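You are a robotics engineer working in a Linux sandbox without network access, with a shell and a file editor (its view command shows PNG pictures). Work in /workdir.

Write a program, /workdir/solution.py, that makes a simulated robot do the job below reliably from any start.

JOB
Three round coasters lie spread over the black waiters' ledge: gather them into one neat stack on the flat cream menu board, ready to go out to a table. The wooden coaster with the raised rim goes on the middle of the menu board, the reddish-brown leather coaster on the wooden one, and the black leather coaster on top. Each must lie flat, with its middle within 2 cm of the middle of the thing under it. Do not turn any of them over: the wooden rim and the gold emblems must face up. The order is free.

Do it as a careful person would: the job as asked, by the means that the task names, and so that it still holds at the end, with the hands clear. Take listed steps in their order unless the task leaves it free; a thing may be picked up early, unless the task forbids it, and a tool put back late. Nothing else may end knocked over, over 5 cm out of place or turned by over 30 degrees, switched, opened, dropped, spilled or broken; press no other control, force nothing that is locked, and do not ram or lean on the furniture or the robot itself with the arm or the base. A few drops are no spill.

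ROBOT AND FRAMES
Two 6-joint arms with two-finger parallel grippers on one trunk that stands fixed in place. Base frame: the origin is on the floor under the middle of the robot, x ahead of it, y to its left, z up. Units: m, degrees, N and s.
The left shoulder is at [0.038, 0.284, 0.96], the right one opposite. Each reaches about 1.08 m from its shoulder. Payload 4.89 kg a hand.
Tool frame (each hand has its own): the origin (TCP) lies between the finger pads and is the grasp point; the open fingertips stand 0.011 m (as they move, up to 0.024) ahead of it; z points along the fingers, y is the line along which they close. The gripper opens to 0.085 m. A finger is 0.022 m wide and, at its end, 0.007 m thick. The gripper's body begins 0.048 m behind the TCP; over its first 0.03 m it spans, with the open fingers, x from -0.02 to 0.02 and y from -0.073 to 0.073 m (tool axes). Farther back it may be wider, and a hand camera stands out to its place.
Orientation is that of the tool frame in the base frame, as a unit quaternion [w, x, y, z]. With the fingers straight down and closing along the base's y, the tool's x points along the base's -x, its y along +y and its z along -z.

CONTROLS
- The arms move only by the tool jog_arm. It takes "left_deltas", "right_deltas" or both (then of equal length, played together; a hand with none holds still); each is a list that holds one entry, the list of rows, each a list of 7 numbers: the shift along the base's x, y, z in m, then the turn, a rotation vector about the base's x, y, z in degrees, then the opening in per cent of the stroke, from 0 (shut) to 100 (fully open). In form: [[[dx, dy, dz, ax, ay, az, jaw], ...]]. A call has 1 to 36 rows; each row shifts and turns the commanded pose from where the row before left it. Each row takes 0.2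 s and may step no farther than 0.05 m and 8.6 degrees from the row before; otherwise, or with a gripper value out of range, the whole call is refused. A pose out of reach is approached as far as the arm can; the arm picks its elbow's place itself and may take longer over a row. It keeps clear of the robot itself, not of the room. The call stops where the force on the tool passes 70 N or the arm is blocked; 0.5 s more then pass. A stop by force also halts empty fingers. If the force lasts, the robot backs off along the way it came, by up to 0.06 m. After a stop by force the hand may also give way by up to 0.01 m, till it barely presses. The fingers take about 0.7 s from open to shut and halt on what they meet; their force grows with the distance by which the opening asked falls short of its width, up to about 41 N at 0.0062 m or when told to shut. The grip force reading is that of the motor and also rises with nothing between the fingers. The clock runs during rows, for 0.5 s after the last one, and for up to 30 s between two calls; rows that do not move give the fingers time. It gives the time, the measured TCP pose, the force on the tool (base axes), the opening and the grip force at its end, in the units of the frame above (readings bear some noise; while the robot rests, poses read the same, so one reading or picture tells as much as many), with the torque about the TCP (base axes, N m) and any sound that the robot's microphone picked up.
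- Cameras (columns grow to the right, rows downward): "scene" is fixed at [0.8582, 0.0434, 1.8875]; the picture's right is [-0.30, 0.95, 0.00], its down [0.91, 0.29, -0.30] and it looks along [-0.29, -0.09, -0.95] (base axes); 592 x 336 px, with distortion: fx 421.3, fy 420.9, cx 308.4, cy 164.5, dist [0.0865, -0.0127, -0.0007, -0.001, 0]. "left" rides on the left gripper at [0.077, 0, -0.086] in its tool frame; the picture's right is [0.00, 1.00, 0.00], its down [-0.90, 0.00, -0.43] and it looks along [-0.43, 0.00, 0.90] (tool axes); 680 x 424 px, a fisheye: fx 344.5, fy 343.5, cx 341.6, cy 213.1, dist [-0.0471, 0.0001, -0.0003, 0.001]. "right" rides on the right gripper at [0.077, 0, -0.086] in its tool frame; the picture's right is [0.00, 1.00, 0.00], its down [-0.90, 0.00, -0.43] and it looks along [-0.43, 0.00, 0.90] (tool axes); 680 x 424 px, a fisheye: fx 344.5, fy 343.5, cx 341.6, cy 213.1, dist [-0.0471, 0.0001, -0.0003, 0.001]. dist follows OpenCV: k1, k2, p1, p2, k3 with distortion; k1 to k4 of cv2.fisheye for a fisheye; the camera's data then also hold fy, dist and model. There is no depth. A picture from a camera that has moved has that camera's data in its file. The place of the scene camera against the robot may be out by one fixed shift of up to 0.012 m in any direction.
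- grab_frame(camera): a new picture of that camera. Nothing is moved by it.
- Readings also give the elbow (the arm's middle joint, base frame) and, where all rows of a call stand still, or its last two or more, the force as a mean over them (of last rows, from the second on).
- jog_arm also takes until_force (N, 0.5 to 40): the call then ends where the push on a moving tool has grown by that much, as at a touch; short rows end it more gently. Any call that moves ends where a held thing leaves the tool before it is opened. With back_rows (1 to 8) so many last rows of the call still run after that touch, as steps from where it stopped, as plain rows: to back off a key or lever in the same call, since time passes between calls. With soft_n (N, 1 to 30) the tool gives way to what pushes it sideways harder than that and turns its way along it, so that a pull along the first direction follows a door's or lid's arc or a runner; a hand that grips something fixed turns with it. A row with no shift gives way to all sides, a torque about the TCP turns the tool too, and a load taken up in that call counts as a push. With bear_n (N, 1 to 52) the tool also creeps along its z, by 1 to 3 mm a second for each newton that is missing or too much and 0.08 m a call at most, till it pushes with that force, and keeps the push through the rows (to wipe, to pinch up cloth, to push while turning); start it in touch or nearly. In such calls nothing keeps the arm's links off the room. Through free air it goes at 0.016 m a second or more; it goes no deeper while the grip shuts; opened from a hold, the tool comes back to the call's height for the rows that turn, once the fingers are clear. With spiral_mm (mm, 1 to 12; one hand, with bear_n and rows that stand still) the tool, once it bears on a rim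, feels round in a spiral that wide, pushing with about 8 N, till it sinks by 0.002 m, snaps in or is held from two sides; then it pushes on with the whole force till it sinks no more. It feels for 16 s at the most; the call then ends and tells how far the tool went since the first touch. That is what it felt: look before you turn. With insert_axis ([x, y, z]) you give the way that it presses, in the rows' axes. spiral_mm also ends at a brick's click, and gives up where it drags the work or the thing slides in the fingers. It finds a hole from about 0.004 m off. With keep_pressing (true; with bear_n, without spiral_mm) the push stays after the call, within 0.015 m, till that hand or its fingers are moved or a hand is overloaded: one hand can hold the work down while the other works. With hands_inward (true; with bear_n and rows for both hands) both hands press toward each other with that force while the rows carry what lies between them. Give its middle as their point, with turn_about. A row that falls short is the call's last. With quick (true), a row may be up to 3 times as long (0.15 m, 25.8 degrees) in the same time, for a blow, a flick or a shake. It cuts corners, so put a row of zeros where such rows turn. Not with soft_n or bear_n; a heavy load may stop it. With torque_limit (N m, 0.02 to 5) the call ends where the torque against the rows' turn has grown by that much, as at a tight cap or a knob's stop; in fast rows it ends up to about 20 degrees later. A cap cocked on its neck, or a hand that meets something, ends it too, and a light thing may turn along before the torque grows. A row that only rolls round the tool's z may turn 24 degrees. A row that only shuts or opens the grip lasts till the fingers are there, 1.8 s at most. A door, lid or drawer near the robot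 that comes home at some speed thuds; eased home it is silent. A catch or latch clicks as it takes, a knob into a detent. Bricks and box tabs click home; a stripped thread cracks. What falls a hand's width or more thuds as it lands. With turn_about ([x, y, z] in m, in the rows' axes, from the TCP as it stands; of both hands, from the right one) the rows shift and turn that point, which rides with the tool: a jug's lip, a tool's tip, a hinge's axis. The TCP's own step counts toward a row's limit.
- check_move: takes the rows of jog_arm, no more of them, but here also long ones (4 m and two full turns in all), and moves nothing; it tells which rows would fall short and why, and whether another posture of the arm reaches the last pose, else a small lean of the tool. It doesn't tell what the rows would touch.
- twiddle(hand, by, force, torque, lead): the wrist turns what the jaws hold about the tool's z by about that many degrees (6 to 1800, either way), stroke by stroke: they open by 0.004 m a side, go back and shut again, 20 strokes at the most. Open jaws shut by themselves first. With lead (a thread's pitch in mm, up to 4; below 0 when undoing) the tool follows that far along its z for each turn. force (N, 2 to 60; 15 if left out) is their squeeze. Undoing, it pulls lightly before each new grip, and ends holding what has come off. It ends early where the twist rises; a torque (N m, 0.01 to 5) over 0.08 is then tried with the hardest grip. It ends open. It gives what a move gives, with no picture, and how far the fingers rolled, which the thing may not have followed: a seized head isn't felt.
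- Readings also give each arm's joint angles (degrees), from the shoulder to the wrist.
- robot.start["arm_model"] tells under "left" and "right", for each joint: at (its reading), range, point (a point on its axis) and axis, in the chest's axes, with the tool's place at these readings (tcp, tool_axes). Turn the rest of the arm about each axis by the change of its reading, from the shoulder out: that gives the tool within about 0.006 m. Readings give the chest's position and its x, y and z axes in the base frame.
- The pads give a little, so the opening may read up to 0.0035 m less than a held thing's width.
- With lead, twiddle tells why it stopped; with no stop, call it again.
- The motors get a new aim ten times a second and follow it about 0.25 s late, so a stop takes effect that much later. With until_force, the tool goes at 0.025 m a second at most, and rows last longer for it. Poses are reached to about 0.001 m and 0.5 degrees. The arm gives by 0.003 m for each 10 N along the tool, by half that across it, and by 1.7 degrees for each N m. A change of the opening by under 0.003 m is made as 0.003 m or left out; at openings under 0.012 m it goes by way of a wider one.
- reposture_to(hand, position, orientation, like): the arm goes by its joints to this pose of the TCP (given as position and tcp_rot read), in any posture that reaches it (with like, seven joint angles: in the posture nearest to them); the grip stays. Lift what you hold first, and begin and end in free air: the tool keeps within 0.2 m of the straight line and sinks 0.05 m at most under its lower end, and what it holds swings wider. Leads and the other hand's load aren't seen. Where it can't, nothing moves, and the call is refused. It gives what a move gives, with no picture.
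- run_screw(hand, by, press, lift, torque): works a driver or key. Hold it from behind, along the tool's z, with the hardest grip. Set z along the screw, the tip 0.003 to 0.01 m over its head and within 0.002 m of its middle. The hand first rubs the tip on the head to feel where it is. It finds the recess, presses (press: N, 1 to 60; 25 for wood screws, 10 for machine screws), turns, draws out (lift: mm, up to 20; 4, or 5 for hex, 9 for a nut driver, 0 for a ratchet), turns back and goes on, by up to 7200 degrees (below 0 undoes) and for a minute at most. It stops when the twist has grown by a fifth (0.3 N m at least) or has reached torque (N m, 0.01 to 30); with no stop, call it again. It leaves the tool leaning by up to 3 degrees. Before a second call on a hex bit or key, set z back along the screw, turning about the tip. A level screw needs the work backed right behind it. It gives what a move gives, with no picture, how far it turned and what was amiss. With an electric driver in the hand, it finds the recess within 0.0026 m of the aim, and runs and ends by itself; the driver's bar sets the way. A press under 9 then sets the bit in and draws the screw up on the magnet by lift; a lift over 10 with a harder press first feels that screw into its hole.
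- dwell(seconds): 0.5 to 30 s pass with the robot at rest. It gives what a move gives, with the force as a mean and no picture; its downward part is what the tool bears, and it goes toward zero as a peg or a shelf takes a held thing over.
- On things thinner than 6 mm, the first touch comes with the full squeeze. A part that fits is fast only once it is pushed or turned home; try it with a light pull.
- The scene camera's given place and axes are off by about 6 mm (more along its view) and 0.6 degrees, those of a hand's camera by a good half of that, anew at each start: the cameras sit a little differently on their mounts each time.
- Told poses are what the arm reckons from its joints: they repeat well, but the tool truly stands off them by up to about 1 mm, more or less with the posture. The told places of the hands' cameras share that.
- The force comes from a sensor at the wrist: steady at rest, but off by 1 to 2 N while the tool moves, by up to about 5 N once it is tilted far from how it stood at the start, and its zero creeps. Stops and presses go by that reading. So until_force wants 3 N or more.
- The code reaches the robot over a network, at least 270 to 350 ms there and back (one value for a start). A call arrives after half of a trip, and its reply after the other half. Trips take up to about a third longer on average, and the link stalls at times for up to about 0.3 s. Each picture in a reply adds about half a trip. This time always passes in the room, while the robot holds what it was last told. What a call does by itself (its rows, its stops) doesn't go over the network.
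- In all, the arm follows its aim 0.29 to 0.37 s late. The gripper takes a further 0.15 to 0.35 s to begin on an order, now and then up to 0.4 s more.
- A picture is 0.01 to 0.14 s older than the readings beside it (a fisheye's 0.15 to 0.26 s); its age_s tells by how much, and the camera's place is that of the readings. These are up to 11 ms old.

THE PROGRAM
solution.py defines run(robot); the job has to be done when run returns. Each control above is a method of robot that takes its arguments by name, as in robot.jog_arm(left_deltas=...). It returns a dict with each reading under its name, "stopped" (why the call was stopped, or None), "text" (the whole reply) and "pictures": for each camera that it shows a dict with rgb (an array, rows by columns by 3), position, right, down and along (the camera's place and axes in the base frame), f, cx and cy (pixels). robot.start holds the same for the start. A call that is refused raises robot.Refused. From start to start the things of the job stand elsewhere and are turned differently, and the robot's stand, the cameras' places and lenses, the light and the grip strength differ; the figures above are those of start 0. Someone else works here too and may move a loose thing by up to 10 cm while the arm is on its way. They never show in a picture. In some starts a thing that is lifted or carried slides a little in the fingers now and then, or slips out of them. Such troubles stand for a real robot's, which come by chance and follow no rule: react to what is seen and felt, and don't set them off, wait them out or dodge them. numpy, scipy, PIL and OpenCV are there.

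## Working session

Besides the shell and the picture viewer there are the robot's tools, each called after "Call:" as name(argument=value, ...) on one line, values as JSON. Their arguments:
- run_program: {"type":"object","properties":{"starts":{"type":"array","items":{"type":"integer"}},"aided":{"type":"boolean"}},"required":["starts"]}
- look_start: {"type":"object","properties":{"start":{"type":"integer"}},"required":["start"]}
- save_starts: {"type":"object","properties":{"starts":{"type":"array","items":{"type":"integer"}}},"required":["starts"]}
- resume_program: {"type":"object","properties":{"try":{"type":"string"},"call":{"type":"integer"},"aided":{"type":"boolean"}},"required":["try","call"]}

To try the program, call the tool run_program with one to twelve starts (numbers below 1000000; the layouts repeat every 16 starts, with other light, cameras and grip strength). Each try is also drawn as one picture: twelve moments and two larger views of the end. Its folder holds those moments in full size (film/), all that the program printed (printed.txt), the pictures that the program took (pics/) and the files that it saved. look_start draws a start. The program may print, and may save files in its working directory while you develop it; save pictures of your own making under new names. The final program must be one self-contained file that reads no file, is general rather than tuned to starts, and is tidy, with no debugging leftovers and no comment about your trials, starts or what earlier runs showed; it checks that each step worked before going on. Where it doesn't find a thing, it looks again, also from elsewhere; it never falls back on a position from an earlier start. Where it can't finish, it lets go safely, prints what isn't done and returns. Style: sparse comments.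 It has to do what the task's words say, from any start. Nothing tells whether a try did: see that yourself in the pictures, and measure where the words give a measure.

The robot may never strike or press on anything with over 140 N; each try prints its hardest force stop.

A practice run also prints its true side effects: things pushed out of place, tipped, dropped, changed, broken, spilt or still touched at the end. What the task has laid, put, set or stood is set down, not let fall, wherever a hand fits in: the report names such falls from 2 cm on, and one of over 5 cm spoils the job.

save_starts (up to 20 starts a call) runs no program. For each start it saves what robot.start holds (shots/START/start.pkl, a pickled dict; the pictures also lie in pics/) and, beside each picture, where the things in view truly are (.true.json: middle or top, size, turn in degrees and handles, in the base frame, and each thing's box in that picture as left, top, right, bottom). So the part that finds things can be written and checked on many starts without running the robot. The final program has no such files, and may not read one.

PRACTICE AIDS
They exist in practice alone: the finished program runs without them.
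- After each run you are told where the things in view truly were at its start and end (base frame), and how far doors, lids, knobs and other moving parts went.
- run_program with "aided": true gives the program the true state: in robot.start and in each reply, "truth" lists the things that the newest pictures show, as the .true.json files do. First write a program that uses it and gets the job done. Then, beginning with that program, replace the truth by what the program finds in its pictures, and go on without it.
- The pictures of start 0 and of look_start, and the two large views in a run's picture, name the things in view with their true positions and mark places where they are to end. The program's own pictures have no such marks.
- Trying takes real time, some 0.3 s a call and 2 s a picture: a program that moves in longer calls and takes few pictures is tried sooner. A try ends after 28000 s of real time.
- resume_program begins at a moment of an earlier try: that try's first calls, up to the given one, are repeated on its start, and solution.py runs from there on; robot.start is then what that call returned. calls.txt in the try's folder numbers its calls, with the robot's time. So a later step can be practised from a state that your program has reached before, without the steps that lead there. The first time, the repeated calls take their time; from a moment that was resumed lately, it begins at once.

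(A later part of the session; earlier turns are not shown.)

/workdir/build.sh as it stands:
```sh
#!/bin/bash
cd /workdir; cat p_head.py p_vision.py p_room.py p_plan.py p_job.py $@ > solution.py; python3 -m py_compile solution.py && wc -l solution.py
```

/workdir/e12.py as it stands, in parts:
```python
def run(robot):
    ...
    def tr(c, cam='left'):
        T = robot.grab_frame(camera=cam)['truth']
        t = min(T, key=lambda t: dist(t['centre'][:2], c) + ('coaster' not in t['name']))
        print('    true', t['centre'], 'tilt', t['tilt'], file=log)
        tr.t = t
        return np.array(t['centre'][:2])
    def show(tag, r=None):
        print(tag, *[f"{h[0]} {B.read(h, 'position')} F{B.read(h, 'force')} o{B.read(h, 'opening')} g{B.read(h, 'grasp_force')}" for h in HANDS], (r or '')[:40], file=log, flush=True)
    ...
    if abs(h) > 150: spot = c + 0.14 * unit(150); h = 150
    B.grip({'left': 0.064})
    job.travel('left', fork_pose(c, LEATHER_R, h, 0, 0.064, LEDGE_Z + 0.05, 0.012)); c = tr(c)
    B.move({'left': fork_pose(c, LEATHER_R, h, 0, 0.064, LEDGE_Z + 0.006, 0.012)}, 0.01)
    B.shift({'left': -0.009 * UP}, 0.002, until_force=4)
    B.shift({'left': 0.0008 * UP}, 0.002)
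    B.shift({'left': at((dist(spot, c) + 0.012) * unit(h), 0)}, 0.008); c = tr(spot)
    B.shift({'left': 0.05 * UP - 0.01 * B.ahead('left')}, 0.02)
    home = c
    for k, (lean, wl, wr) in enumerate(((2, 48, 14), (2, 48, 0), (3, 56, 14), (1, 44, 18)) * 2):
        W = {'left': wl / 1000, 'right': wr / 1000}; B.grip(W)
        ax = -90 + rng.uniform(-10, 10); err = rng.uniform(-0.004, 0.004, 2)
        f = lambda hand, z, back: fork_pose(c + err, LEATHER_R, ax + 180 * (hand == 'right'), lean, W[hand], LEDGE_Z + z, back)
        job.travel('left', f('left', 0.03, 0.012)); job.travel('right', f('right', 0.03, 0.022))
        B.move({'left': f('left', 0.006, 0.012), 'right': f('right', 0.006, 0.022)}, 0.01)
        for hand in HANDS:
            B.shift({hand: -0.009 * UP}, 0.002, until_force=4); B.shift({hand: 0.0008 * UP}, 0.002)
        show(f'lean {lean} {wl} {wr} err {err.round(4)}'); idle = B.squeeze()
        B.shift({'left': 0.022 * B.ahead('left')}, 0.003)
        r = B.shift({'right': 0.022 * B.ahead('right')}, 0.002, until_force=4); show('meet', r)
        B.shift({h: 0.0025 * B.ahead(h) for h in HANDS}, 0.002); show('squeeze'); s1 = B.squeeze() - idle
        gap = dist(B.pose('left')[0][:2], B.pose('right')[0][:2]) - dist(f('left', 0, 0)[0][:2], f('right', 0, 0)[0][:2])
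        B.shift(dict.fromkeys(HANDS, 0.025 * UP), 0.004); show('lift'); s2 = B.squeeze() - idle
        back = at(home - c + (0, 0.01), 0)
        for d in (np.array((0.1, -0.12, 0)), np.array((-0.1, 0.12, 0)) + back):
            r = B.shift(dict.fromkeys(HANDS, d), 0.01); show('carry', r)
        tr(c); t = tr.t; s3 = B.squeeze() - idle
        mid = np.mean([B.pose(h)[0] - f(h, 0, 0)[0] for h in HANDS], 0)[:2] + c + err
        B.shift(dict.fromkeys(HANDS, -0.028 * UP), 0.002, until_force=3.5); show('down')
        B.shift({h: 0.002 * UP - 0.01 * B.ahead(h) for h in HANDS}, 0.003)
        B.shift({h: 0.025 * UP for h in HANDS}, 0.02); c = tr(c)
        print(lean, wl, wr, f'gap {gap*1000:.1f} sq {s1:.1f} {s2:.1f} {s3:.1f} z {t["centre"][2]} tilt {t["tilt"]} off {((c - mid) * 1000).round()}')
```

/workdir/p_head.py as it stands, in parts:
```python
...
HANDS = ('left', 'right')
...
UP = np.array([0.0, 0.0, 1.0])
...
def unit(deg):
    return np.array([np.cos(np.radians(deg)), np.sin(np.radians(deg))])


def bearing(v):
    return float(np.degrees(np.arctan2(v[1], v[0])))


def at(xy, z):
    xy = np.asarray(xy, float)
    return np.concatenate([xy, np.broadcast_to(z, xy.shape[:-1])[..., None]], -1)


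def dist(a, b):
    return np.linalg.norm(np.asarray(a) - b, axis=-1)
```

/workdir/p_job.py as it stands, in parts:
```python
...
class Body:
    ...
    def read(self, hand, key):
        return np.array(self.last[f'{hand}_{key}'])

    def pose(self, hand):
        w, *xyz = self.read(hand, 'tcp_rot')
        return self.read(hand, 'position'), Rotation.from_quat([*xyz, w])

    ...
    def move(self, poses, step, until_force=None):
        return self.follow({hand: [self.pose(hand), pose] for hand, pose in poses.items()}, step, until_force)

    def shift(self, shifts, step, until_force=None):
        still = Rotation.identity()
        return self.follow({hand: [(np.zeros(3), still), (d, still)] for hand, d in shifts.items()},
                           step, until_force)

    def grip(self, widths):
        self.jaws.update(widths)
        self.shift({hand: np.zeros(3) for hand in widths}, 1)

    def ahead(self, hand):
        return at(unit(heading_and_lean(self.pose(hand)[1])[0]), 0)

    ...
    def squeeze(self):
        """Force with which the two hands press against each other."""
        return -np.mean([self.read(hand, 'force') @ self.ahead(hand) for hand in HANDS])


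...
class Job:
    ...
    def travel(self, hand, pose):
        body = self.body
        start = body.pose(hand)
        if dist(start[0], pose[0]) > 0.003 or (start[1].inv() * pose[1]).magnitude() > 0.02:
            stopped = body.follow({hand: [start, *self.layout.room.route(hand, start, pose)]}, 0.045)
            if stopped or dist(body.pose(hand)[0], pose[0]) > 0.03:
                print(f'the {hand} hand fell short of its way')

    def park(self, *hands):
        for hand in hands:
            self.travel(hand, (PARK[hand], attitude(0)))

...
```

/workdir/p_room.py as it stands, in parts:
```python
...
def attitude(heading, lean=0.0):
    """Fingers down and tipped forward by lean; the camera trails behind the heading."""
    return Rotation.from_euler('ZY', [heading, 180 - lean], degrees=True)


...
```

```bash
cd /workdir && cut -c1-200 runs/016_start13/trace.txt | head -60; echo; sed -n 1,22p runs/016_start21/trace.txt | cut -c1-200
```

```text
    true [0.509, 0.127, 0.952] tilt 0
    true [0.619, 0.259, 0.952] tilt 0
lean 2 48 14 err [ 0.0036 -0.0028] l [0.6227 0.3204 0.9726] F[-0.4  0.2  0.5] o0.0484 g0.0 r [0.6228 0.1761 0.9738] F[-0.1 -0.2  3.1] o0.014 g0.0 
meet l [0.6224 0.2991 0.9726] F[-0.4  0.2  0.8] o0.0484 g0.0 r [0.6228 0.1776 0.9735] F[ 0.1 -0.1  0.5] o0.014 g0.6 stopped in row 3 (right hand): the force
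squeeze l [0.6218 0.297  0.9727] F[-0.4  0.2  0.5] o0.0484 g0.1 r [0.6233 0.179  0.9737] F[ 0.3 -2.2  2.6] o0.014 g0.1 
lift l [0.6221 0.297  0.9976] F[-0.2 -0.3  0.3] o0.0484 g0.0 r [0.6228 0.1797 0.9985] F[-0.2 -0.9 -1.2] o0.014 g0.1 
carry l [0.7214 0.1763 0.9981] F[-0.9  0.1  0.3] o0.0484 g0.1 r [0.7222 0.0595 0.9983] F[-0.6 -0.4 -0.5] o0.014 g0.1 
carry l [0.6208 0.3053 0.9978] F[ 0.  -0.1  0.5] o0.0484 g0.0 r [0.6222 0.1888 0.9979] F[ 0.5 -0.8 -0.3] o0.014 g0.0 
    true [0.622, 0.245, 0.952] tilt 0
down l [0.621  0.306  0.9718] F[-0.3  0.2  0.9] o0.0484 g0.0 r [0.622  0.1884 0.9767] F[ 0.1 -0.9  1.5] o0.014 g0.0 
    true [0.622, 0.244, 0.952] tilt 0
lean 2 48 0 err [-0.0015 -0.0006] l [0.611  0.3066 0.9725] F[-0.1  0.2  0.3] o0.0484 g0.1 r [0.6321 0.1637 0.9733] F[-0.1 -0.9  2.6] o0.0 g35.0 
meet l [0.6138 0.2852 0.9725] F[-0.5  0.5  0.4] o0.0484 g0.0 r [0.631  0.1679 0.9733] F[-1.  -0.3  0.4] o0.0 g34.5 stopped in row 5 (right hand): the force
squeeze l [0.6138 0.2829 0.9726] F[-0.4  0.5  0.4] o0.0484 g0.0 r [0.6316 0.1696 0.9735] F[-0.7 -2.2  2. ] o0.0 g34.6 
lift l [0.6142 0.2832 0.998 ] F[-0.2  0.1  0. ] o0.0484 g0.0 r [0.6311 0.1708 0.9974] F[ 0.5 -0.6 -1.4] o0.0 g34.7 
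carry l [0.7132 0.1625 0.9974] F[-0.6  0.3  0.8] o0.0484 g0.0 r [0.7304 0.0505 0.9976] F[-0.3 -0.6  0.4] o0.0 g34.8 
carry l [0.6109 0.3081 0.9978] F[ 0.1 -0.4  0.6] o0.0484 g0.1 r [0.6277 0.1963 0.9975] F[-0.3 -0.5 -0.5] o0.0 g34.8 
    true [0.622, 0.232, 0.952] tilt 0
down l [0.6106 0.3088 0.9751] F[0.2 0.  0.2] o0.0484 g0.0 r [0.6277 0.1959 0.9774] F[-0.3 -0.9  0.3] o0.0 g34.5 
    true [0.622, 0.23, 0.952] tilt 0
lean 3 56 14 err [-0.0007  0.0004] l [0.6139 0.2914 0.9713] F[ 0.  -0.1  0.5] o0.0564 g0.0 r [0.6305 0.1506 0.9746] F[ 0.4 -1.6  0.1] o0.014 g0.0 
meet l [0.6163 0.2707 0.9736] F[0.1 0.4 1.3] o0.0564 g0.1 r [0.628  0.1706 0.9746] F[ 0.4 -1.  -0.4] o0.014 g0.0 stopped in row 13 (right hand): the forc
squeeze l [0.6161 0.2687 0.9735] F[-0.4  1.4  0.8] o0.0564 g0.1 r [0.6284 0.1725 0.9751] F[ 0.2 -2.8 -0.1] o0.014 g0.2 
lift l [0.6166 0.2686 0.9981] F[-0.4  1.4 -0.1] o0.0564 g0.1 r [0.6287 0.1726 0.9997] F[-0.1 -2.6 -0.6] o0.014 g0.1 
carry l [0.7157 0.1484 0.9985] F[-0.1  2.6 -0.3] o0.0564 g0.1 r [0.728  0.0525 1.0004] F[-0.6 -3.2  0.4] o0.014 g0.0 
carry l [0.6126 0.3081 0.9981] F[-1.5  1.6  0.5] o0.0564 g0.1 r [0.6249 0.2124 1.0002] F[ 1.8 -3.4 -0.2] o0.014 g0.0 
    true [0.62, 0.23, 0.952] tilt 0
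down l [0.613  0.3079 0.9757] F[-0.5 -0.2  0.2] o0.0564 g0.0 r [0.6252 0.2122 0.978 ] F[-0.2 -1.5  0.2] o0.014 g0.0 
    true [0.62, 0.23, 0.952] tilt 0
lean 1 44 18 err [0.002  0.0003] l [0.6335 0.2947 0.9732] F[-0.4 -0.2  0.4] o0.0444 g0.0 r [0.6085 0.152  0.9748] F[ 0.2 -0.5 -0.4] o0.0181 g0.1 
meet l [0.6298 0.2749 0.9732] F[0.2 0.3 0.2] o0.0444 g0.8 r [0.6113 0.1671 0.9735] F[-0.5 -1.2 -0.4] o0.0181 g0.1 stopped in row 11 (right hand): the forc
squeeze l [0.6293 0.2741 0.9736] F[1.1 5.8 0.3] o0.0444 g0.2 r [0.6114 0.1668 0.9736] F[-1.7 -6.9 -0.7] o0.0181 g0.1 
lift l [0.6294 0.2743 0.9983] F[1.1 6.9 0.1] o0.0448 g0.5 r [0.6116 0.1669 0.9987] F[-1.9 -7.4 -1. ] o0.0181 g0.1 
carry l [0.7286 0.1546 0.9983] F[0.9 6.2 0.5] o0.0448 g1.3 r [0.7107 0.047  1.0004] F[-1.7 -7.   0.2] o0.0181 g0.2 
carry l [0.628  0.3135 0.9982] F[1.  7.3 0.2] o0.0448 g1.3 r [0.61   0.2065 0.9996] F[-1.1 -8.3 -1. ] o0.0181 g0.7 
    true [0.618, 0.263, 0.977] tilt 1
down l [0.6279 0.3139 0.9729] F[0.5 1.1 0.4] o0.0448 g1.2 r [0.6098 0.2063 0.9736] F[-0.4 -2.2 -0.2] o0.0181 g0.3 
    true [0.618, 0.263, 0.952] tilt 0
lean 2 48 14 err [ 0.0023 -0.0016] l [0.6233 0.325  0.9727] F[-0.4 -0.6  0.8] o0.0484 g0.0 r [0.6156 0.1815 0.9738] F[ 0.2 -0.8  2.5] o0.014 g0.1 
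meet l [0.6224 0.3037 0.9729] F[-0.3 -0.1  0.9] o0.0484 g0.0 r [0.6155 0.1852 0.9738] F[-0.3 -0.4  0.1] o0.014 g0.1 stopped in row 4 (right hand): the force
squeeze l [0.6222 0.3015 0.9732] F[-0.6  0.4  0.6] o0.0484 g0.1 r [0.6157 0.1871 0.9737] F[ 0.1 -1.7  2.2] o0.014 g0.1 
lift l [0.6222 0.3016 0.9983] F[-0.7 -0.4  0.1] o0.0484 g0.0 r [0.6159 0.1875 0.9982] F[-0.5 -1.1 -0.9] o0.014 g0.1 
carry l [0.7208 0.1812 0.9984] F[-0.6  0.   0.7] o0.0484 g0.0 r [0.7148 0.0671 0.9984] F[-0.2 -0.4  0.1] o0.014 g0.0 
carry l [0.6226 0.3068 0.9981] F[ 0.  -0.9  1. ] o0.0484 g0.1 r [0.6166 0.1936 0.998 ] F[ 0.6 -1.  -0.3] o0.014 g0.1 
    true [0.618, 0.25, 0.952] tilt 0
down l [0.623  0.3064 0.9765] F[-0.5 -0.4  0.4] o0.0484 g0.1 r [0.6167 0.1936 0.9771] F[-0.2 -1.   0.8] o0.014 g0.1 
    true [0.618, 0.249, 0.952] tilt 0
lean 2 48 0 err [-0.0029 -0.0008] l [0.6155 0.3128 0.9726] F[-0.6 -0.4  0.6] o0.0484 g0.1 r [0.6137 0.1683 0.9735] F[ 0.1 -0.5  0.2] o0.0 g35.3 
meet l [0.6159 0.2926 0.9724] F[-0.6  0.7  0.1] o0.0484 g0.1 r [0.6136 0.1825 0.9733] F[-0.1 -1.6 -0.1] o0.0 g35.4 stopped in row 11 (right hand): the forc
squeeze l [0.6164 0.292  0.9727] F[-0.2  5.5  0.4] o0.0489 g0.7 r [0.6141 0.1822 0.9733] F[-0.5 -6.8 -0.6] o0.0 g34.9 
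lift l [0.6163 0.2915 0.998 ] F[-0.2  6.8  0.3] o0.0489 g0.9 r [0.614  0.182  0.9976] F[-1.1 -7.2 -0.7] o0.0 g35.3 
carry l [0.7152 0.1717 0.9969] F[0.3 6.7 0.5] o0.0489 g0.9 r [0.7132 0.0623 0.9984] F[-0.9 -7.2 -0.4] o0.0 g35.0 
carry l [0.616  0.3119 0.9973] F[0.5 6.  0.8] o0.0489 g1.9 r [0.6136 0.2025 0.9977] F[ 0.2 -7.2 -0.9] o0.0 g35.1 
    true [0.615, 0.261, 0.977] tilt 0
down l [0.6159 0.3123 0.9722] F[-0.4  0.6  0.6] o0.0484 g0.5 r [0.6137 0.2022 0.9733] F[-0.4 -2.   0.7] o0.0 g34.9 
    true [0.615, 0.261, 0.952] tilt 0
lean 3 56 14 err [-0.0019  0.002 ] l [0.6195 0.3243 0.9712] F[-0.5 -0.6  0.9] o0.0564 g0.0 r [0.6044 0.1833 0.974 ] F[ 0.  -0.6  2.8] o0.014 g0.1 
meet l [0.6174 0.3027 0.9716] F[-0.5  0.2  0.4] o0.0564 g0.0 r [0.6041 0.1848 0.9742] F[ 0.2 -0.1  0.8] o0.014 g0.0 stopped in row 4 (right hand): the force
squeeze l [0.6172 0.3004 0.9717] F[-0.8  0.2  0.4] o0.0564 g0.0 r [0.6045 0.1873 0.9742] F[ 1.  -2.   2.2] o0.0136 g0.1 
lift l [0.6169 0.3004 0.9973] F[-0.4 -0.1 -0.2] o0.0564 g0.1 r [0.6046 0.1873 0.9984] F[ 0.2 -1.4 -1.1] o0.014 g0.1 

    true [0.747, 0.177, 0.952] tilt 0
    true [0.622, 0.26, 0.952] tilt 0
lean 2 48 14 err [ 0.0036 -0.0028] l [0.6258 0.3221 0.973 ] F[-0.3  0.1  0.2] o0.0485 g0.1 r [0.626  0.1767 0.9748] F[ 0.6 -0.9  3.9] o0.0137 g0.0 
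meet l [0.6256 0.3002 0.973 ] F[0.  0.7 0. ] o0.0485 g0.0 r [0.6264 0.1778 0.9747] F[-0.3  1.1  2.4] o0.0137 g0.0 stopped in row 3 (right hand): the force
squeeze l [0.6257 0.2978 0.9731] F[0.  0.7 0.3] o0.0485 g0.0 r [0.6264 0.178  0.9746] F[ 1.2 -2.9  4.9] o0.0137 g0.1 
lift l [0.6257 0.2977 0.9983] F[-0.2  0.2  0. ] o0.0485 g0.1 r [0.6259 0.1798 0.9982] F[ 0.3  0.5 -0.6] o0.0137 g0.2 
carry l [0.7243 0.1777 0.9982] F[-0.7  0.3  0.1] o0.0485 g0.0 r [0.7245 0.0599 0.9983] F[ 0.8 -0.4  0. ] o0.0137 g0.0 
carry l [0.6245 0.3072 0.998 ] F[-0.3 -0.5  0.7] o0.0485 g0.1 r [0.6246 0.1889 0.9983] F[ 1.2 -0.9  0. ] o0.0137 g0.1 
    true [0.625, 0.246, 0.952] tilt 0
down l [0.6243 0.3064 0.9744] F[-0.4 -0.7 -0.2] o0.0485 g0.1 r [0.6249 0.1889 0.9746] F[ 0.8 -0.1  1.6] o0.0137 g0.1 
    true [0.625, 0.246, 0.952] tilt 0
lean 2 48 0 err [-0.0015 -0.0006] l [0.6138 0.3089 0.9729] F[0.  0.2 0. ] o0.0485 g0.1 r [0.6356 0.1662 0.9754] F[ 0.7 -0.1  0.2] o0.0 g23.7 
meet l [0.6171 0.2886 0.9748] F[0.4 1.  3.7] o0.0485 g0.2 r [0.6333 0.1814 0.975 ] F[ 0.9 -0.3  0.9] o0.0 g23.3 stopped in row 11 (right hand): the forc
squeeze l [0.617  0.2877 0.9747] F[-0.1  4.2  5. ] o0.0488 g0.6 r [0.6331 0.1816 0.9751] F[ 1.6 -3.5  0.3] o0.0 g23.5 
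lift l [0.6175 0.2862 0.9979] F[ 0.1  0.2 -0.7] o0.0485 g0.0 r [0.6329 0.1837 0.9999] F[ 0.9  0.2 -0.6] o0.0 g23.5 
carry l [0.7159 0.1658 0.9983] F[-0.3  0.5  0.2] o0.0485 g0.1 r [0.7317 0.0637 1.0003] F[-0.1 -0.1 -0.1] o0.0 g23.6 
carry l [0.6141 0.31   0.9985] F[-0.1 -0.2  0.4] o0.0485 g0.0 r [0.6292 0.2073 1.0001] F[ 1.3 -0.3  0.2] o0.0 g23.5 
    true [0.623, 0.24, 0.952] tilt 0
down l [0.6141 0.3098 0.9737] F[-0.3  0.1  0.5] o0.0485 g0.0 r [0.6291 0.2068 0.9781] F[ 0.9 -0.3  2. ] o0.0 g23.9 
    true [0.623, 0.24, 0.952] tilt 0
lean 3 56 14 err [-0.0007  0.0004] l [0.6154 0.3014 0.9716] F[0.  0.3 0.7] o0.0562 g0.1 r [0.632  0.1598 0.9759] F[ 0.7 -0.6  0.5] o0.0141 g0.0 
meet l [0.6177 0.2806 0.9734] F[-0.1  0.6  0.8] o0.0562 g0.2 r [0.6297 0.1771 0.9764] F[ 0.5 -0.7  0. ] o0.0141 g0.0 stopped in row 12 (right hand): the forc
```

```bash
cd /workdir && cut -c1-200 runs/016_start6/trace.txt | sed -n '3,11p;39,66p'
```

```text
lean 2 48 14 err [ 0.0036 -0.0028] l [0.6242 0.3185 0.9722] F[0.3 0.3 0.4] o0.0484 g0.0 r [0.6255 0.1741 0.9759] F[0.2 0.  0.6] o0.0139 g0.1 
meet l [0.6242 0.2979 0.9723] F[-0.3  0.8  0.4] o0.0484 g0.6 r [0.6262 0.1883 0.9759] F[ 0.4  0.1 -0.1] o0.0139 g0.1 stopped in row 11 (right hand): the forc
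squeeze l [0.6243 0.2974 0.9725] F[0.  7.2 0.2] o0.0484 g0.2 r [0.6266 0.1882 0.9759] F[ 0.5 -6.3  0.7] o0.0139 g0.1 
lift l [0.6246 0.2977 0.9972] F[-0.8  7.4 -0.2] o0.0484 g0.2 r [0.6265 0.1883 1.0009] F[ 0.9 -7.8 -0.8] o0.0139 g0.0 
carry l [0.7237 0.1779 0.9976] F[-0.1  7.5  0.6] o0.0484 g1.2 r [0.7256 0.0683 1.    ] F[ 0.1 -6.7 -0.5] o0.0139 g0.1 
carry l [0.6232 0.3069 0.9973] F[-0.3  7.6  0. ] o0.0484 g0.6 r [0.6251 0.1977 1.0002] F[ 0.3 -8.2 -0.6] o0.0139 g0.2 
    true [0.624, 0.255, 0.977] tilt 1
down l [0.6232 0.3068 0.972 ] F[-0.3  1.4  0.2] o0.0484 g0.5 r [0.6249 0.1975 0.9756] F[ 0.3 -1.   0.6] o0.0139 g0.8 
    true [0.624, 0.255, 0.952] tilt 0
lean 2 48 14 err [ 0.0023 -0.0016] l [0.6271 0.3232 0.9723] F[ 0.  -0.1  0.6] o0.0484 g0.1 r [0.6186 0.1783 0.976 ] F[-0.1  0.8  0.3] o0.0139 g0.0 
meet l [0.6254 0.3024 0.9727] F[0.1 0.7 0.3] o0.0484 g0.5 r [0.6195 0.1927 0.9754] F[ 0.4 -0.2 -0.1] o0.0139 g0.2 stopped in row 11 (right hand): the forc
squeeze l [0.6256 0.3021 0.9728] F[0.8 6.3 0.6] o0.0488 g1.0 r [0.62   0.193  0.9754] F[-0.1 -5.7  0.4] o0.0139 g0.2 
lift l [0.6254 0.3023 0.9981] F[1.1 6.6 0.6] o0.0488 g0.4 r [0.6204 0.1934 1.0005] F[-0.3 -6.  -0.2] o0.0139 g0.8 
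carry l [0.7239 0.1817 0.9977] F[-1.3  6.   0.5] o0.0484 g0.8 r [0.7195 0.0732 1.0015] F[ 0.7 -5.3  0.4] o0.0137 g0.0 
carry l [0.6238 0.3085 0.9975] F[-1.2  5.6 -0.1] o0.0484 g0.9 r [0.6193 0.2003 1.0004] F[ 1.1 -5.9  0.3] o0.0137 g0.0 
    true [0.621, 0.258, 0.975] tilt 9
down l [0.6235 0.3078 0.9747] F[-0.2  0.7  1.9] o0.0484 g0.2 r [0.6187 0.202  0.9779] F[ 0.4 -0.1  0.3] o0.0139 g0.1 
    true [0.622, 0.26, 0.952] tilt 0
lean 2 48 0 err [-0.0029 -0.0008] l [0.6208 0.3231 0.9725] F[-0.5  0.1  0. ] o0.0484 g0.2 r [0.6178 0.1783 0.9754] F[ 0.1 -0.1  0.8] o0.0 g25.8 
meet l [0.6211 0.3034 0.9726] F[-0.2  0.8  0.2] o0.0484 g0.5 r [0.618  0.1935 0.975 ] F[-0.1 -0.3  0. ] o0.0 g26.4 stopped in row 10 (right hand): the forc
squeeze l [0.6212 0.3029 0.9728] F[0.3 6.7 0.3] o0.0484 g0.3 r [0.6185 0.1934 0.9751] F[-0.3 -6.4 -0.1] o0.0 g23.0 
lift l [0.6205 0.3025 0.997 ] F[-1.3  5.6 -0.4] o0.0484 g0.4 r [0.6185 0.1938 1.0003] F[ 1.2 -5.5 -0.6] o0.0 g23.1 
carry l [0.7196 0.1825 0.9971] F[-1.4  4.6  0.6] o0.0484 g0.8 r [0.7176 0.0739 1.0007] F[ 0.6 -4.4  0.5] o0.0 g24.8 
carry l [0.6195 0.3094 0.9976] F[-1.3  4.8  0.5] o0.0484 g1.0 r [0.6177 0.2012 1.0001] F[ 1.2 -5.5  0.9] o0.0 g25.9 
    true [0.619, 0.259, 0.976] tilt 3
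down l [0.6197 0.3077 0.9748] F[-0.6  0.7  0.8] o0.0484 g0.4 r [0.6163 0.2031 0.9779] F[0.  0.3 1.2] o0.0 g26.3 
    true [0.619, 0.26, 0.952] tilt 0
lean 3 56 14 err [-0.0019  0.002 ] l [0.6234 0.3238 0.9708] F[0.4 0.2 0.2] o0.0564 g0.0 r [0.6082 0.1816 0.976 ] F[-0.2  0.2  0.4] o0.0139 g0.2 
meet l [0.6214 0.3037 0.9712] F[0.6 0.6 0.4] o0.0564 g0.4 r [0.6102 0.1976 0.9762] F[-0.5  0.   0.5] o0.0139 g0.6 stopped in row 12 (right hand): the forc
squeeze l [0.6214 0.302  0.9731] F[0.7 2.5 4. ] o0.0569 g1.0 r [0.6103 0.1984 0.9761] F[-0.4 -2.6  1.1] o0.0139 g0.0 
lift l [0.6212 0.301  0.9962] F[-0.1  0.1 -0.4] o0.0564 g0.1 r [0.6103 0.1999 1.0015] F[ 0.1  0.7 -0.4] o0.0139 g0.1 
carry l [0.7204 0.1808 0.9956] F[-0.4  0.2  0.2] o0.0564 g0.1 r [0.7099 0.08   1.0012] F[-0.4  0.4  1. ] o0.0139 g0.1 
carry l [0.6223 0.3089 0.9959] F[ 0.2 -0.7  0. ] o0.0564 g0.2 r [0.6107 0.2074 1.0008] F[-0.4  0.   0.4] o0.0139 g0.1 
    true [0.617, 0.257, 0.952] tilt 0
down l [0.6219 0.3087 0.9705] F[-0.1 -0.2  0.5] o0.0564 g0.0 r [0.6112 0.2072 0.9782] F[0.5 0.6 0.8] o0.0139 g0.0 
    true [0.617, 0.255, 0.952] tilt 0
lean 1 44 18 err [-0.0001  0.0038] l [0.6219 0.3233 0.9731] F[-0.3 -0.5  0.4] o0.0444 g0.0 r [0.6113 0.1793 0.9758] F[0.  0.1 0.6] o0.018 g0.1 
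```

```bash
cd /workdir && python3 - <<'E'
s=open('e12.py').read()
s=s.replace("((2, 48, 14), (2, 48, 0), (3, 56, 14), (1, 44, 18)) * 2","((1, 44, 18), (0.5, 40, 18), (0, 34, 18), (1, 40, 24)) * 2")
s=s.replace("B.shift({hand: -0.009 * UP}, 0.002, until_force=4); B.shift({hand: 0.0008 * UP}, 0.002)\n","r = B.shift({hand: -0.016 * UP}, 0.002, until_force=4); show('touch', r); B.shift({hand: 0.0002 * UP}, 0.002)\n")
s=s.replace("""        r = B.shift({'right': 0.022 * B.ahead('right')}, 0.002, until_force=4); show('meet', r)
        B.shift({h: 0.0025 * B.ahead(h) for h in HANDS}, 0.002); show('squeeze'); s1 = B.squeeze() - idle
""","""        show('pushed')
        gap = dist(B.pose('left')[0][:2], B.pose('right')[0][:2]) - dist(f('left', 0, 0)[0][:2], f('right', 0, 0)[0][:2])
        r = B.shift({'right': (gap + 0.0055) * B.ahead('right')}, 0.002); show('meet', r)
        s1 = B.squeeze() - idle
""")
s=s.replace("back = at(home - c + (0, 0.01), 0)","back = at(home - c + (0, 0.012), 0)")
s=s.replace("    home = c\n","    home = c.copy()\n")
s=s.replace("B.shift({h: 0.025 * UP for h in HANDS}, 0.02); c = tr(c)","B.shift({h: 0.025 * UP for h in HANDS}, 0.02); c = tr(c)")
s=s.replace("""off {((c - mid) * 1000).round()}')""","""off {((c - mid) * 1000).round()}')
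        if dist(c, home) > 0.04: break""")
open('e13.py','w').write(s)
E
./build.sh e13.py
```

```text
1001 solution.py
```

Call:
run_program(starts=[13,21,6], aided=true)

```text
start 13: the program ran to its end; ended at 355 s after 154 calls; force stops 0; side effects: none; picture: runs/017_start13/film.png
truly, at the start (base frame, m): wooden coaster middle [0.882, -0.227, 0.958], turned 100.0 degrees; menu board middle [0.655, 0.007, 0.952], turned -101.0 degrees; coaster middle [0.509, 0.127, 0.952], turned 118.0 degrees; coaster middle [0.745, 0.2, 0.952], turned -14.0 degrees
truly, at the end (base frame, m): wooden coaster middle [0.882, -0.227, 0.958], turned 100.0 degrees; menu board middle [0.655, 0.007, 0.952], turned -101.0 degrees; coaster middle [0.617, 0.268, 0.952], turned 116.0 degrees; coaster middle [0.745, 0.2, 0.952], turned -14.0 degrees; steel straw middle [0.951, 0.045, 1.051], turned -42.0 degrees; steel straw middle [0.963, 0.061, 1.059], turned -46.0 degrees; sake bottle middle [0.955, 0.53, 1.062], turned -45.0 degrees; steel straw middle [0.956, -0.018, 1.035], turned -50.0 degrees; steel straw middle [0.944, -0.038, 1.047], turned -18.0 degrees; straw box middle [0.984, -0.023, 1.012], turned -45.0 degrees
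1 44 18 gap -1.2 sq 8.0 8.3 8.3 z 0.977 tilt 1 off [-1.  1.]
0.5 40 18 gap -1.2 sq 6.8 6.3 5.8 z 0.976 tilt 0 off [-2. -0.]
0 34 18 gap -1.2 sq 6.0 5.1 6.4 z 0.977 tilt 0 off [-0.  0.]
1 40 24 gap -1.6 sq 7.8 6.7 6.7 z 0.977 tilt 0 off [-1.  0.]
1 44 18 gap -0.7 sq 7.7 6.8 8.1 z 0.977 tilt 0 off [0. 1.]
0.5 40 18 gap -1.0 sq 7.2 6.7 7.9 z 0.977 tilt 1 off [-0.  1.]
0 34 18 gap -0.9 sq 7.4 7.5 8.4 z 0.977 tilt 1 off [0. 1.]
1 40 24 gap -1.2 sq 6.8 6.3 5.6 z 0.977 tilt 0 off [0. 0.]

start 21: the program ran to its end; ended at 368 s after 161 calls; force stops 0; side effects: straw10 was pushed out of place; straw5 was pushed out of place; picture: runs/017_start21/film.png
truly, at the start (base frame, m): wooden coaster middle [0.811, -0.121, 0.958], turned -106.0 degrees; menu board middle [0.668, 0.039, 0.952], turned 45.0 degrees; coaster middle [0.747, 0.177, 0.952], turned -26.0 degrees; coaster middle [0.78, 0.322, 0.952], turned -128.0 degrees
truly, at the end (base frame, m): wooden coaster middle [0.811, -0.121, 0.958], turned -106.0 degrees; menu board middle [0.668, 0.039, 0.952], turned 45.0 degrees; coaster middle [0.837, 0.134, 0.952], turned -27.0 degrees; coaster middle [0.78, 0.323, 0.952], turned -127.0 degrees; sake bottle middle [0.955, 0.601, 1.062], turned -45.0 degrees; steel straw middle [1.004, 0.086, 1.051], turned -47.0 degrees; steel straw middle [1.017, 0.102, 1.059], turned -47.0 degrees; steel straw middle [1.009, 0.022, 1.035], turned -50.0 degrees; steel straw middle [0.997, 0.002, 1.047], turned -19.0 degrees; straw box middle [1.037, 0.017, 1.012], turned -45.0 degrees; steel straw middle [1.074, 0.016, 1.038], turned -13.0 degrees; steel straw middle [1.071, 0.006, 1.036], turned -37.0 degrees; decanter middle [1.131, 0.636, 1.123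], turned -45.0 degrees; steel straw middle [1.065, -0.031, 1.04], turned -13.0 degrees; steel straw middle [1.049, -0.054, 1.047], turned -141.0 degrees; napkin bundle middle [1.142, 0.122, 1.02], turned -5.0 degrees
the right hand fell short of its way
1 44 18 gap 112.2 sq -0.5 -0.6 -0.4 z 0.952 tilt 0 off [57. 18.]
the right hand fell short of its way
0.5 40 18 gap 70.6 sq 0.3 -0.2 -0.1 z 0.952 tilt 0 off [26. 55.]
the right hand fell short of its way
0 34 18 gap 77.0 sq 0.5 0.0 0.0 z 0.952 tilt 0 off [41. 26.]
the right hand fell short of its way
1 40 24 gap 64.1 sq 0.5 -0.0 0.1 z 0.952 tilt 0 off [10. 50.]
the right hand fell short of its way
1 44 18 gap 65.5 sq 0.7 0.3 0.5 z 0.952 tilt 0 off [40. 13.]
the right hand fell short of its way
0.5 40 18 gap 43.6 sq 0.2 -0.1 0.2 z 0.952 tilt 0 off [23. 34.]
the right hand fell short of its way
0 34 18 gap 53.4 sq 0.7 0.0 0.3 z 0.952 tilt 0 off [14. 39.]
the right hand fell short of its way
1 40 24 gap 59.4 sq 0.2 -0.3 0.2 z 0.952 tilt 0 off [35.  9.]

start 6: the program ran to its end; ended at 356 s after 154 calls; force stops 0; side effects: none; picture: runs/017_start6/film.png
truly, at the start (base frame, m): wooden coaster middle [0.848, -0.149, 0.958], turned -17.0 degrees; menu board middle [0.727, 0.034, 0.952], turned 75.0 degrees; coaster middle [0.558, 0.132, 0.952], turned -171.0 degrees; coaster middle [0.8, 0.194, 0.952], turned -44.0 degrees
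truly, at the end (base frame, m): wooden coaster middle [0.848, -0.149, 0.958], turned -17.0 degrees; menu board middle [0.727, 0.034, 0.952], turned 75.0 degrees; coaster middle [0.62, 0.268, 0.952], turned -171.0 degrees; coaster middle [0.8, 0.194, 0.952], turned -44.0 degrees; steel straw middle [0.995, 0.072, 1.051], turned -42.0 degrees; steel straw middle [1.007, 0.088, 1.059], turned -46.0 degrees; steel straw middle [0.988, -0.011, 1.047], turned -18.0 degrees; steel straw middle [1.0, 0.009, 1.035], turned -50.0 degrees; sake bottle middle [0.99, 0.566, 1.062], turned -45.0 degrees
1 44 18 gap -1.2 sq 6.2 6.7 6.6 z 0.977 tilt 0 off [-0.  0.]
0.5 40 18 gap -1.8 sq 6.6 5.5 5.8 z 0.977 tilt 0 off [-0.  0.]
0 34 18 gap -1.4 sq 6.1 6.3 6.9 z 0.977 tilt 0 off [-0. -1.]
1 40 24 gap -1.6 sq 5.8 4.1 5.8 z 0.977 tilt 0 off [ 0. -0.]
1 44 18 gap -1.8 sq 6.5 6.9 7.4 z 0.977 tilt 0 off [-1.  0.]
0.5 40 18 gap -1.2 sq 6.0 6.0 5.7 z 0.977 tilt 1 off [ 0. -0.]
0 34 18 gap -1.3 sq 6.0 5.4 7.5 z 0.977 tilt 1 off [ 0. -0.]
1 40 24 gap -1.3 sq 7.3 7.8 7.0 z 0.977 tilt 0 off [ 0. -0.]
```

```bash
cd /workdir && cut -c1-200 runs/017_start21/trace.txt | head -14; sed -n 1,14p runs/017_start21/calls.txt; echo; cut -c1-200 runs/017_start13/trace.txt | sed -n 3,14p
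```

```text
    true [0.837, 0.134, 0.952] tilt 0
    true [0.78, 0.322, 0.952] tilt 0
touch l [0.7828 0.3836 0.9831] F[-0.2  0.5  0.7] o0.0444 g0.1 r [0.7313 0.1309 1.0351] F[ 0.3 -0.5  0.3] o0.0178 g0.1 
touch l [0.7828 0.3836 0.9831] F[-0.1  0.1  0.2] o0.0444 g0.1 r [0.7314 0.1311 1.0193] F[ 0.4 -0.9  0.8] o0.0178 g0.0 
lean 1 44 18 err [ 0.0036 -0.0028] l [0.7827 0.3836 0.9831] F[-0.2  0.1  0.4] o0.0444 g0.0 r [0.7314 0.131  1.0193] F[ 0.3 -0.5  0.6] o0.0178 g0.1 
pushed l [0.7826 0.3614 0.983 ] F[-0.2  0.6  0. ] o0.0444 g0.1 r [0.7314 0.131  1.0193] F[ 0.5 -0.5  0.5] o0.0178 g0.1 
meet l [0.7827 0.3615 0.9831] F[-0.3 -0.2  0. ] o0.0444 g0.0 r [0.7328 0.1445 1.0176] F[0.9 0.1 0.1] o0.0178 g0.1 
lift l [0.7824 0.3616 0.9978] F[-0.3 -0.4 -0.3] o0.0444 g0.1 r [0.7308 0.1434 1.0278] F[1.6 0.  0.1] o0.0178 g0.2 
carry l [0.8444 0.2875 0.9971] F[-0.4  0.5  0.1] o0.0444 g0.0 r [0.7852 0.0738 1.0276] F[ 0.9 -0.1  0.3] o0.0178 g0.2 
carry l [0.7501 0.4124 0.9974] F[ 0.3 -0.3  0.1] o0.0444 g0.1 r [0.6952 0.1902 1.0264] F[ 0.8 -0.3  0.9] o0.0178 g0.1 
    true [0.78, 0.322, 0.952] tilt 0
down l [0.7501 0.4124 0.9725] F[0.  0.1 1.2] o0.0444 g0.1 r [0.6954 0.1897 1.0003] F[ 0.8 -0.3  0.4] o0.0178 g0.1 
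    true [0.78, 0.322, 0.952] tilt 0
touch l [0.7683 0.3866 0.9846] F[ 0.1 -0.3 -0.3] o0.0403 g0.0 r [0.7004 0.1847 1.0235] F[ 1.7 -0.6  0.2] o0.0178 g0.1 
1 3.4 s jog_arm
2 5.3 s jog_arm
3 11.7 s jog_arm
4 12.0 s grab_frame
5 15.7 s jog_arm
6 17.4 s jog_arm
7 18.9 s jog_arm
8 26.7 s jog_arm
9 27.1 s grab_frame
10 29.1 s jog_arm
11 31.4 s jog_arm
12 39.6 s jog_arm
13 41.8 s jog_arm
14 47.5 s jog_arm

touch l [0.6228 0.3217 0.9721] F[-0.3 -0.3  1.2] o0.0444 g0.1 r [0.623  0.1766 0.9804] F[ 0.1 -0.7  0.4] o0.0181 g0.0 stopped in row 6 (left hand): the force 
touch l [0.6228 0.3218 0.9721] F[-0.3  0.2  0.8] o0.0444 g0.0 r [0.6231 0.1765 0.9738] F[ 0.5 -0.1  1. ] o0.0181 g0.2 stopped in row 7 (right hand): the force
lean 1 44 18 err [ 0.0036 -0.0028] l [0.6228 0.3218 0.9721] F[-0.1 -0.1  0.7] o0.0444 g0.0 r [0.6231 0.1764 0.9738] F[ 0.2 -0.2  0.4] o0.0181 g0.0 
pushed l [0.6225 0.3003 0.9722] F[-0.5  0.1  0.7] o0.0444 g0.1 r [0.6231 0.1764 0.9738] F[ 0.2 -0.3  0.5] o0.0181 g0.1 
meet l [0.6225 0.3026 0.9723] F[0.  7.5 0.6] o0.0444 g0.0 r [0.6232 0.1933 0.9737] F[-0.3 -8.7  0.9] o0.0181 g0.4 
lift l [0.6232 0.3028 0.997 ] F[-0.5  7.9 -0.3] o0.0444 g0.2 r [0.6238 0.1935 0.9985] F[-0.1 -8.7 -1. ] o0.0181 g0.2 
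carry l [0.7224 0.1827 0.9977] F[-1.6  7.2  0.2] o0.0444 g1.4 r [0.7225 0.0733 0.9983] F[ 0.3 -7.3 -0.7] o0.0181 g0.9 
carry l [0.6215 0.3146 0.9976] F[0.1 7.8 0.6] o0.0444 g1.0 r [0.6224 0.2054 0.9985] F[ 0.  -8.9 -0.6] o0.0181 g0.3 
    true [0.622, 0.263, 0.977] tilt 1
down l [0.6219 0.3146 0.9725] F[0.1 3.7 0.3] o0.0448 g1.9 r [0.6229 0.2053 0.9738] F[ 0.1 -4.7  0.9] o0.0181 g0.3 
    true [0.621, 0.263, 0.952] tilt 0
touch l [0.6093 0.3272 0.9725] F[-0.3 -0.2  0.9] o0.0405 g0.3 r [0.6318 0.184  0.9803] F[ 0.2 -0.5 -0.1] o0.0181 g0.1 stopped in row 6 (left hand): the force 
```

View /workdir/runs/017_start21/film.png

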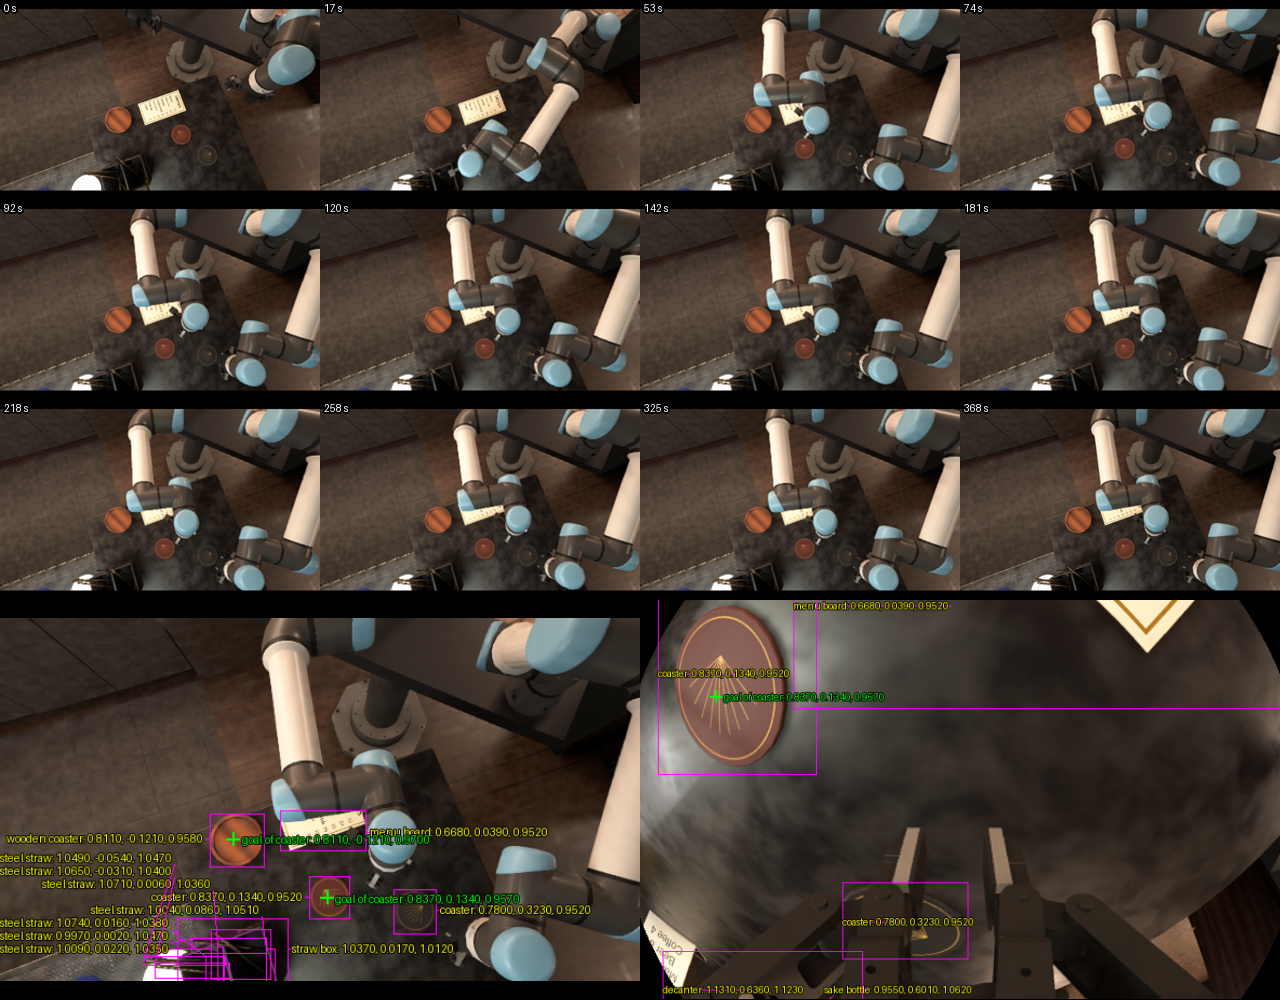

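```bash
cd /workdir && cat > e14.py <<'E'

def run(robot):
    job = Job(robot); B = job.body
    T0 = robot.start['truth']
    cs = sorted([np.array(t['centre'][:2]) for t in T0 if t['name'] == 'coaster'], key=lambda c: c[0])
    def tr(c, cam='left'):
        T = robot.grab_frame(camera=cam)['truth']
        t = min(T, key=lambda t: dist(t['centre'][:2], c) + ('coaster' not in t['name']))
        return np.array(t['centre'][:2])
    def pose(xy, top): return at(xy + 0.002 * unit(-20), top + 0.026), attitude(-20, 20)
    job.park('right')
    for c in cs:
        job.travel('left', pose(c - 0.02 * unit(-20), 1.0)); B.grip({'left': 0})
        for k, (press, step) in enumerate(((0.002, 0.007), (0.001, 0.007), (0.004, 0.007))):
            c = tr(c)
            if c[0] > 0.81: break
            d = (0.04 * unit(bearing((0.64, 0.22) - c)) if k == 0 else -0.5 * d)
            B.move({'left': pose(c, 0.954 + 0.008)}, 0.01)
            r = B.shift({'left': -0.018 * UP}, 0.002, until_force=4); z = B.pose('left')[0][2]
            B.shift({'left': -press * UP}, 0.002)
            B.shift({'left': at(d, 0)}, step); F = B.read('left', 'force')
            B.shift({'left': 0.012 * UP}, 0.004); B.shift({'left': 0.03 * UP}, 0.02)
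            n = tr(c + d)
            print(f'z {z:.4f} F {F} asked {dist(d, 0):.3f} went {dist(n, c):.3f} err {dist(n, c + d):.3f}')
E
./build.sh e14.py
```

```text
974 solution.py
```

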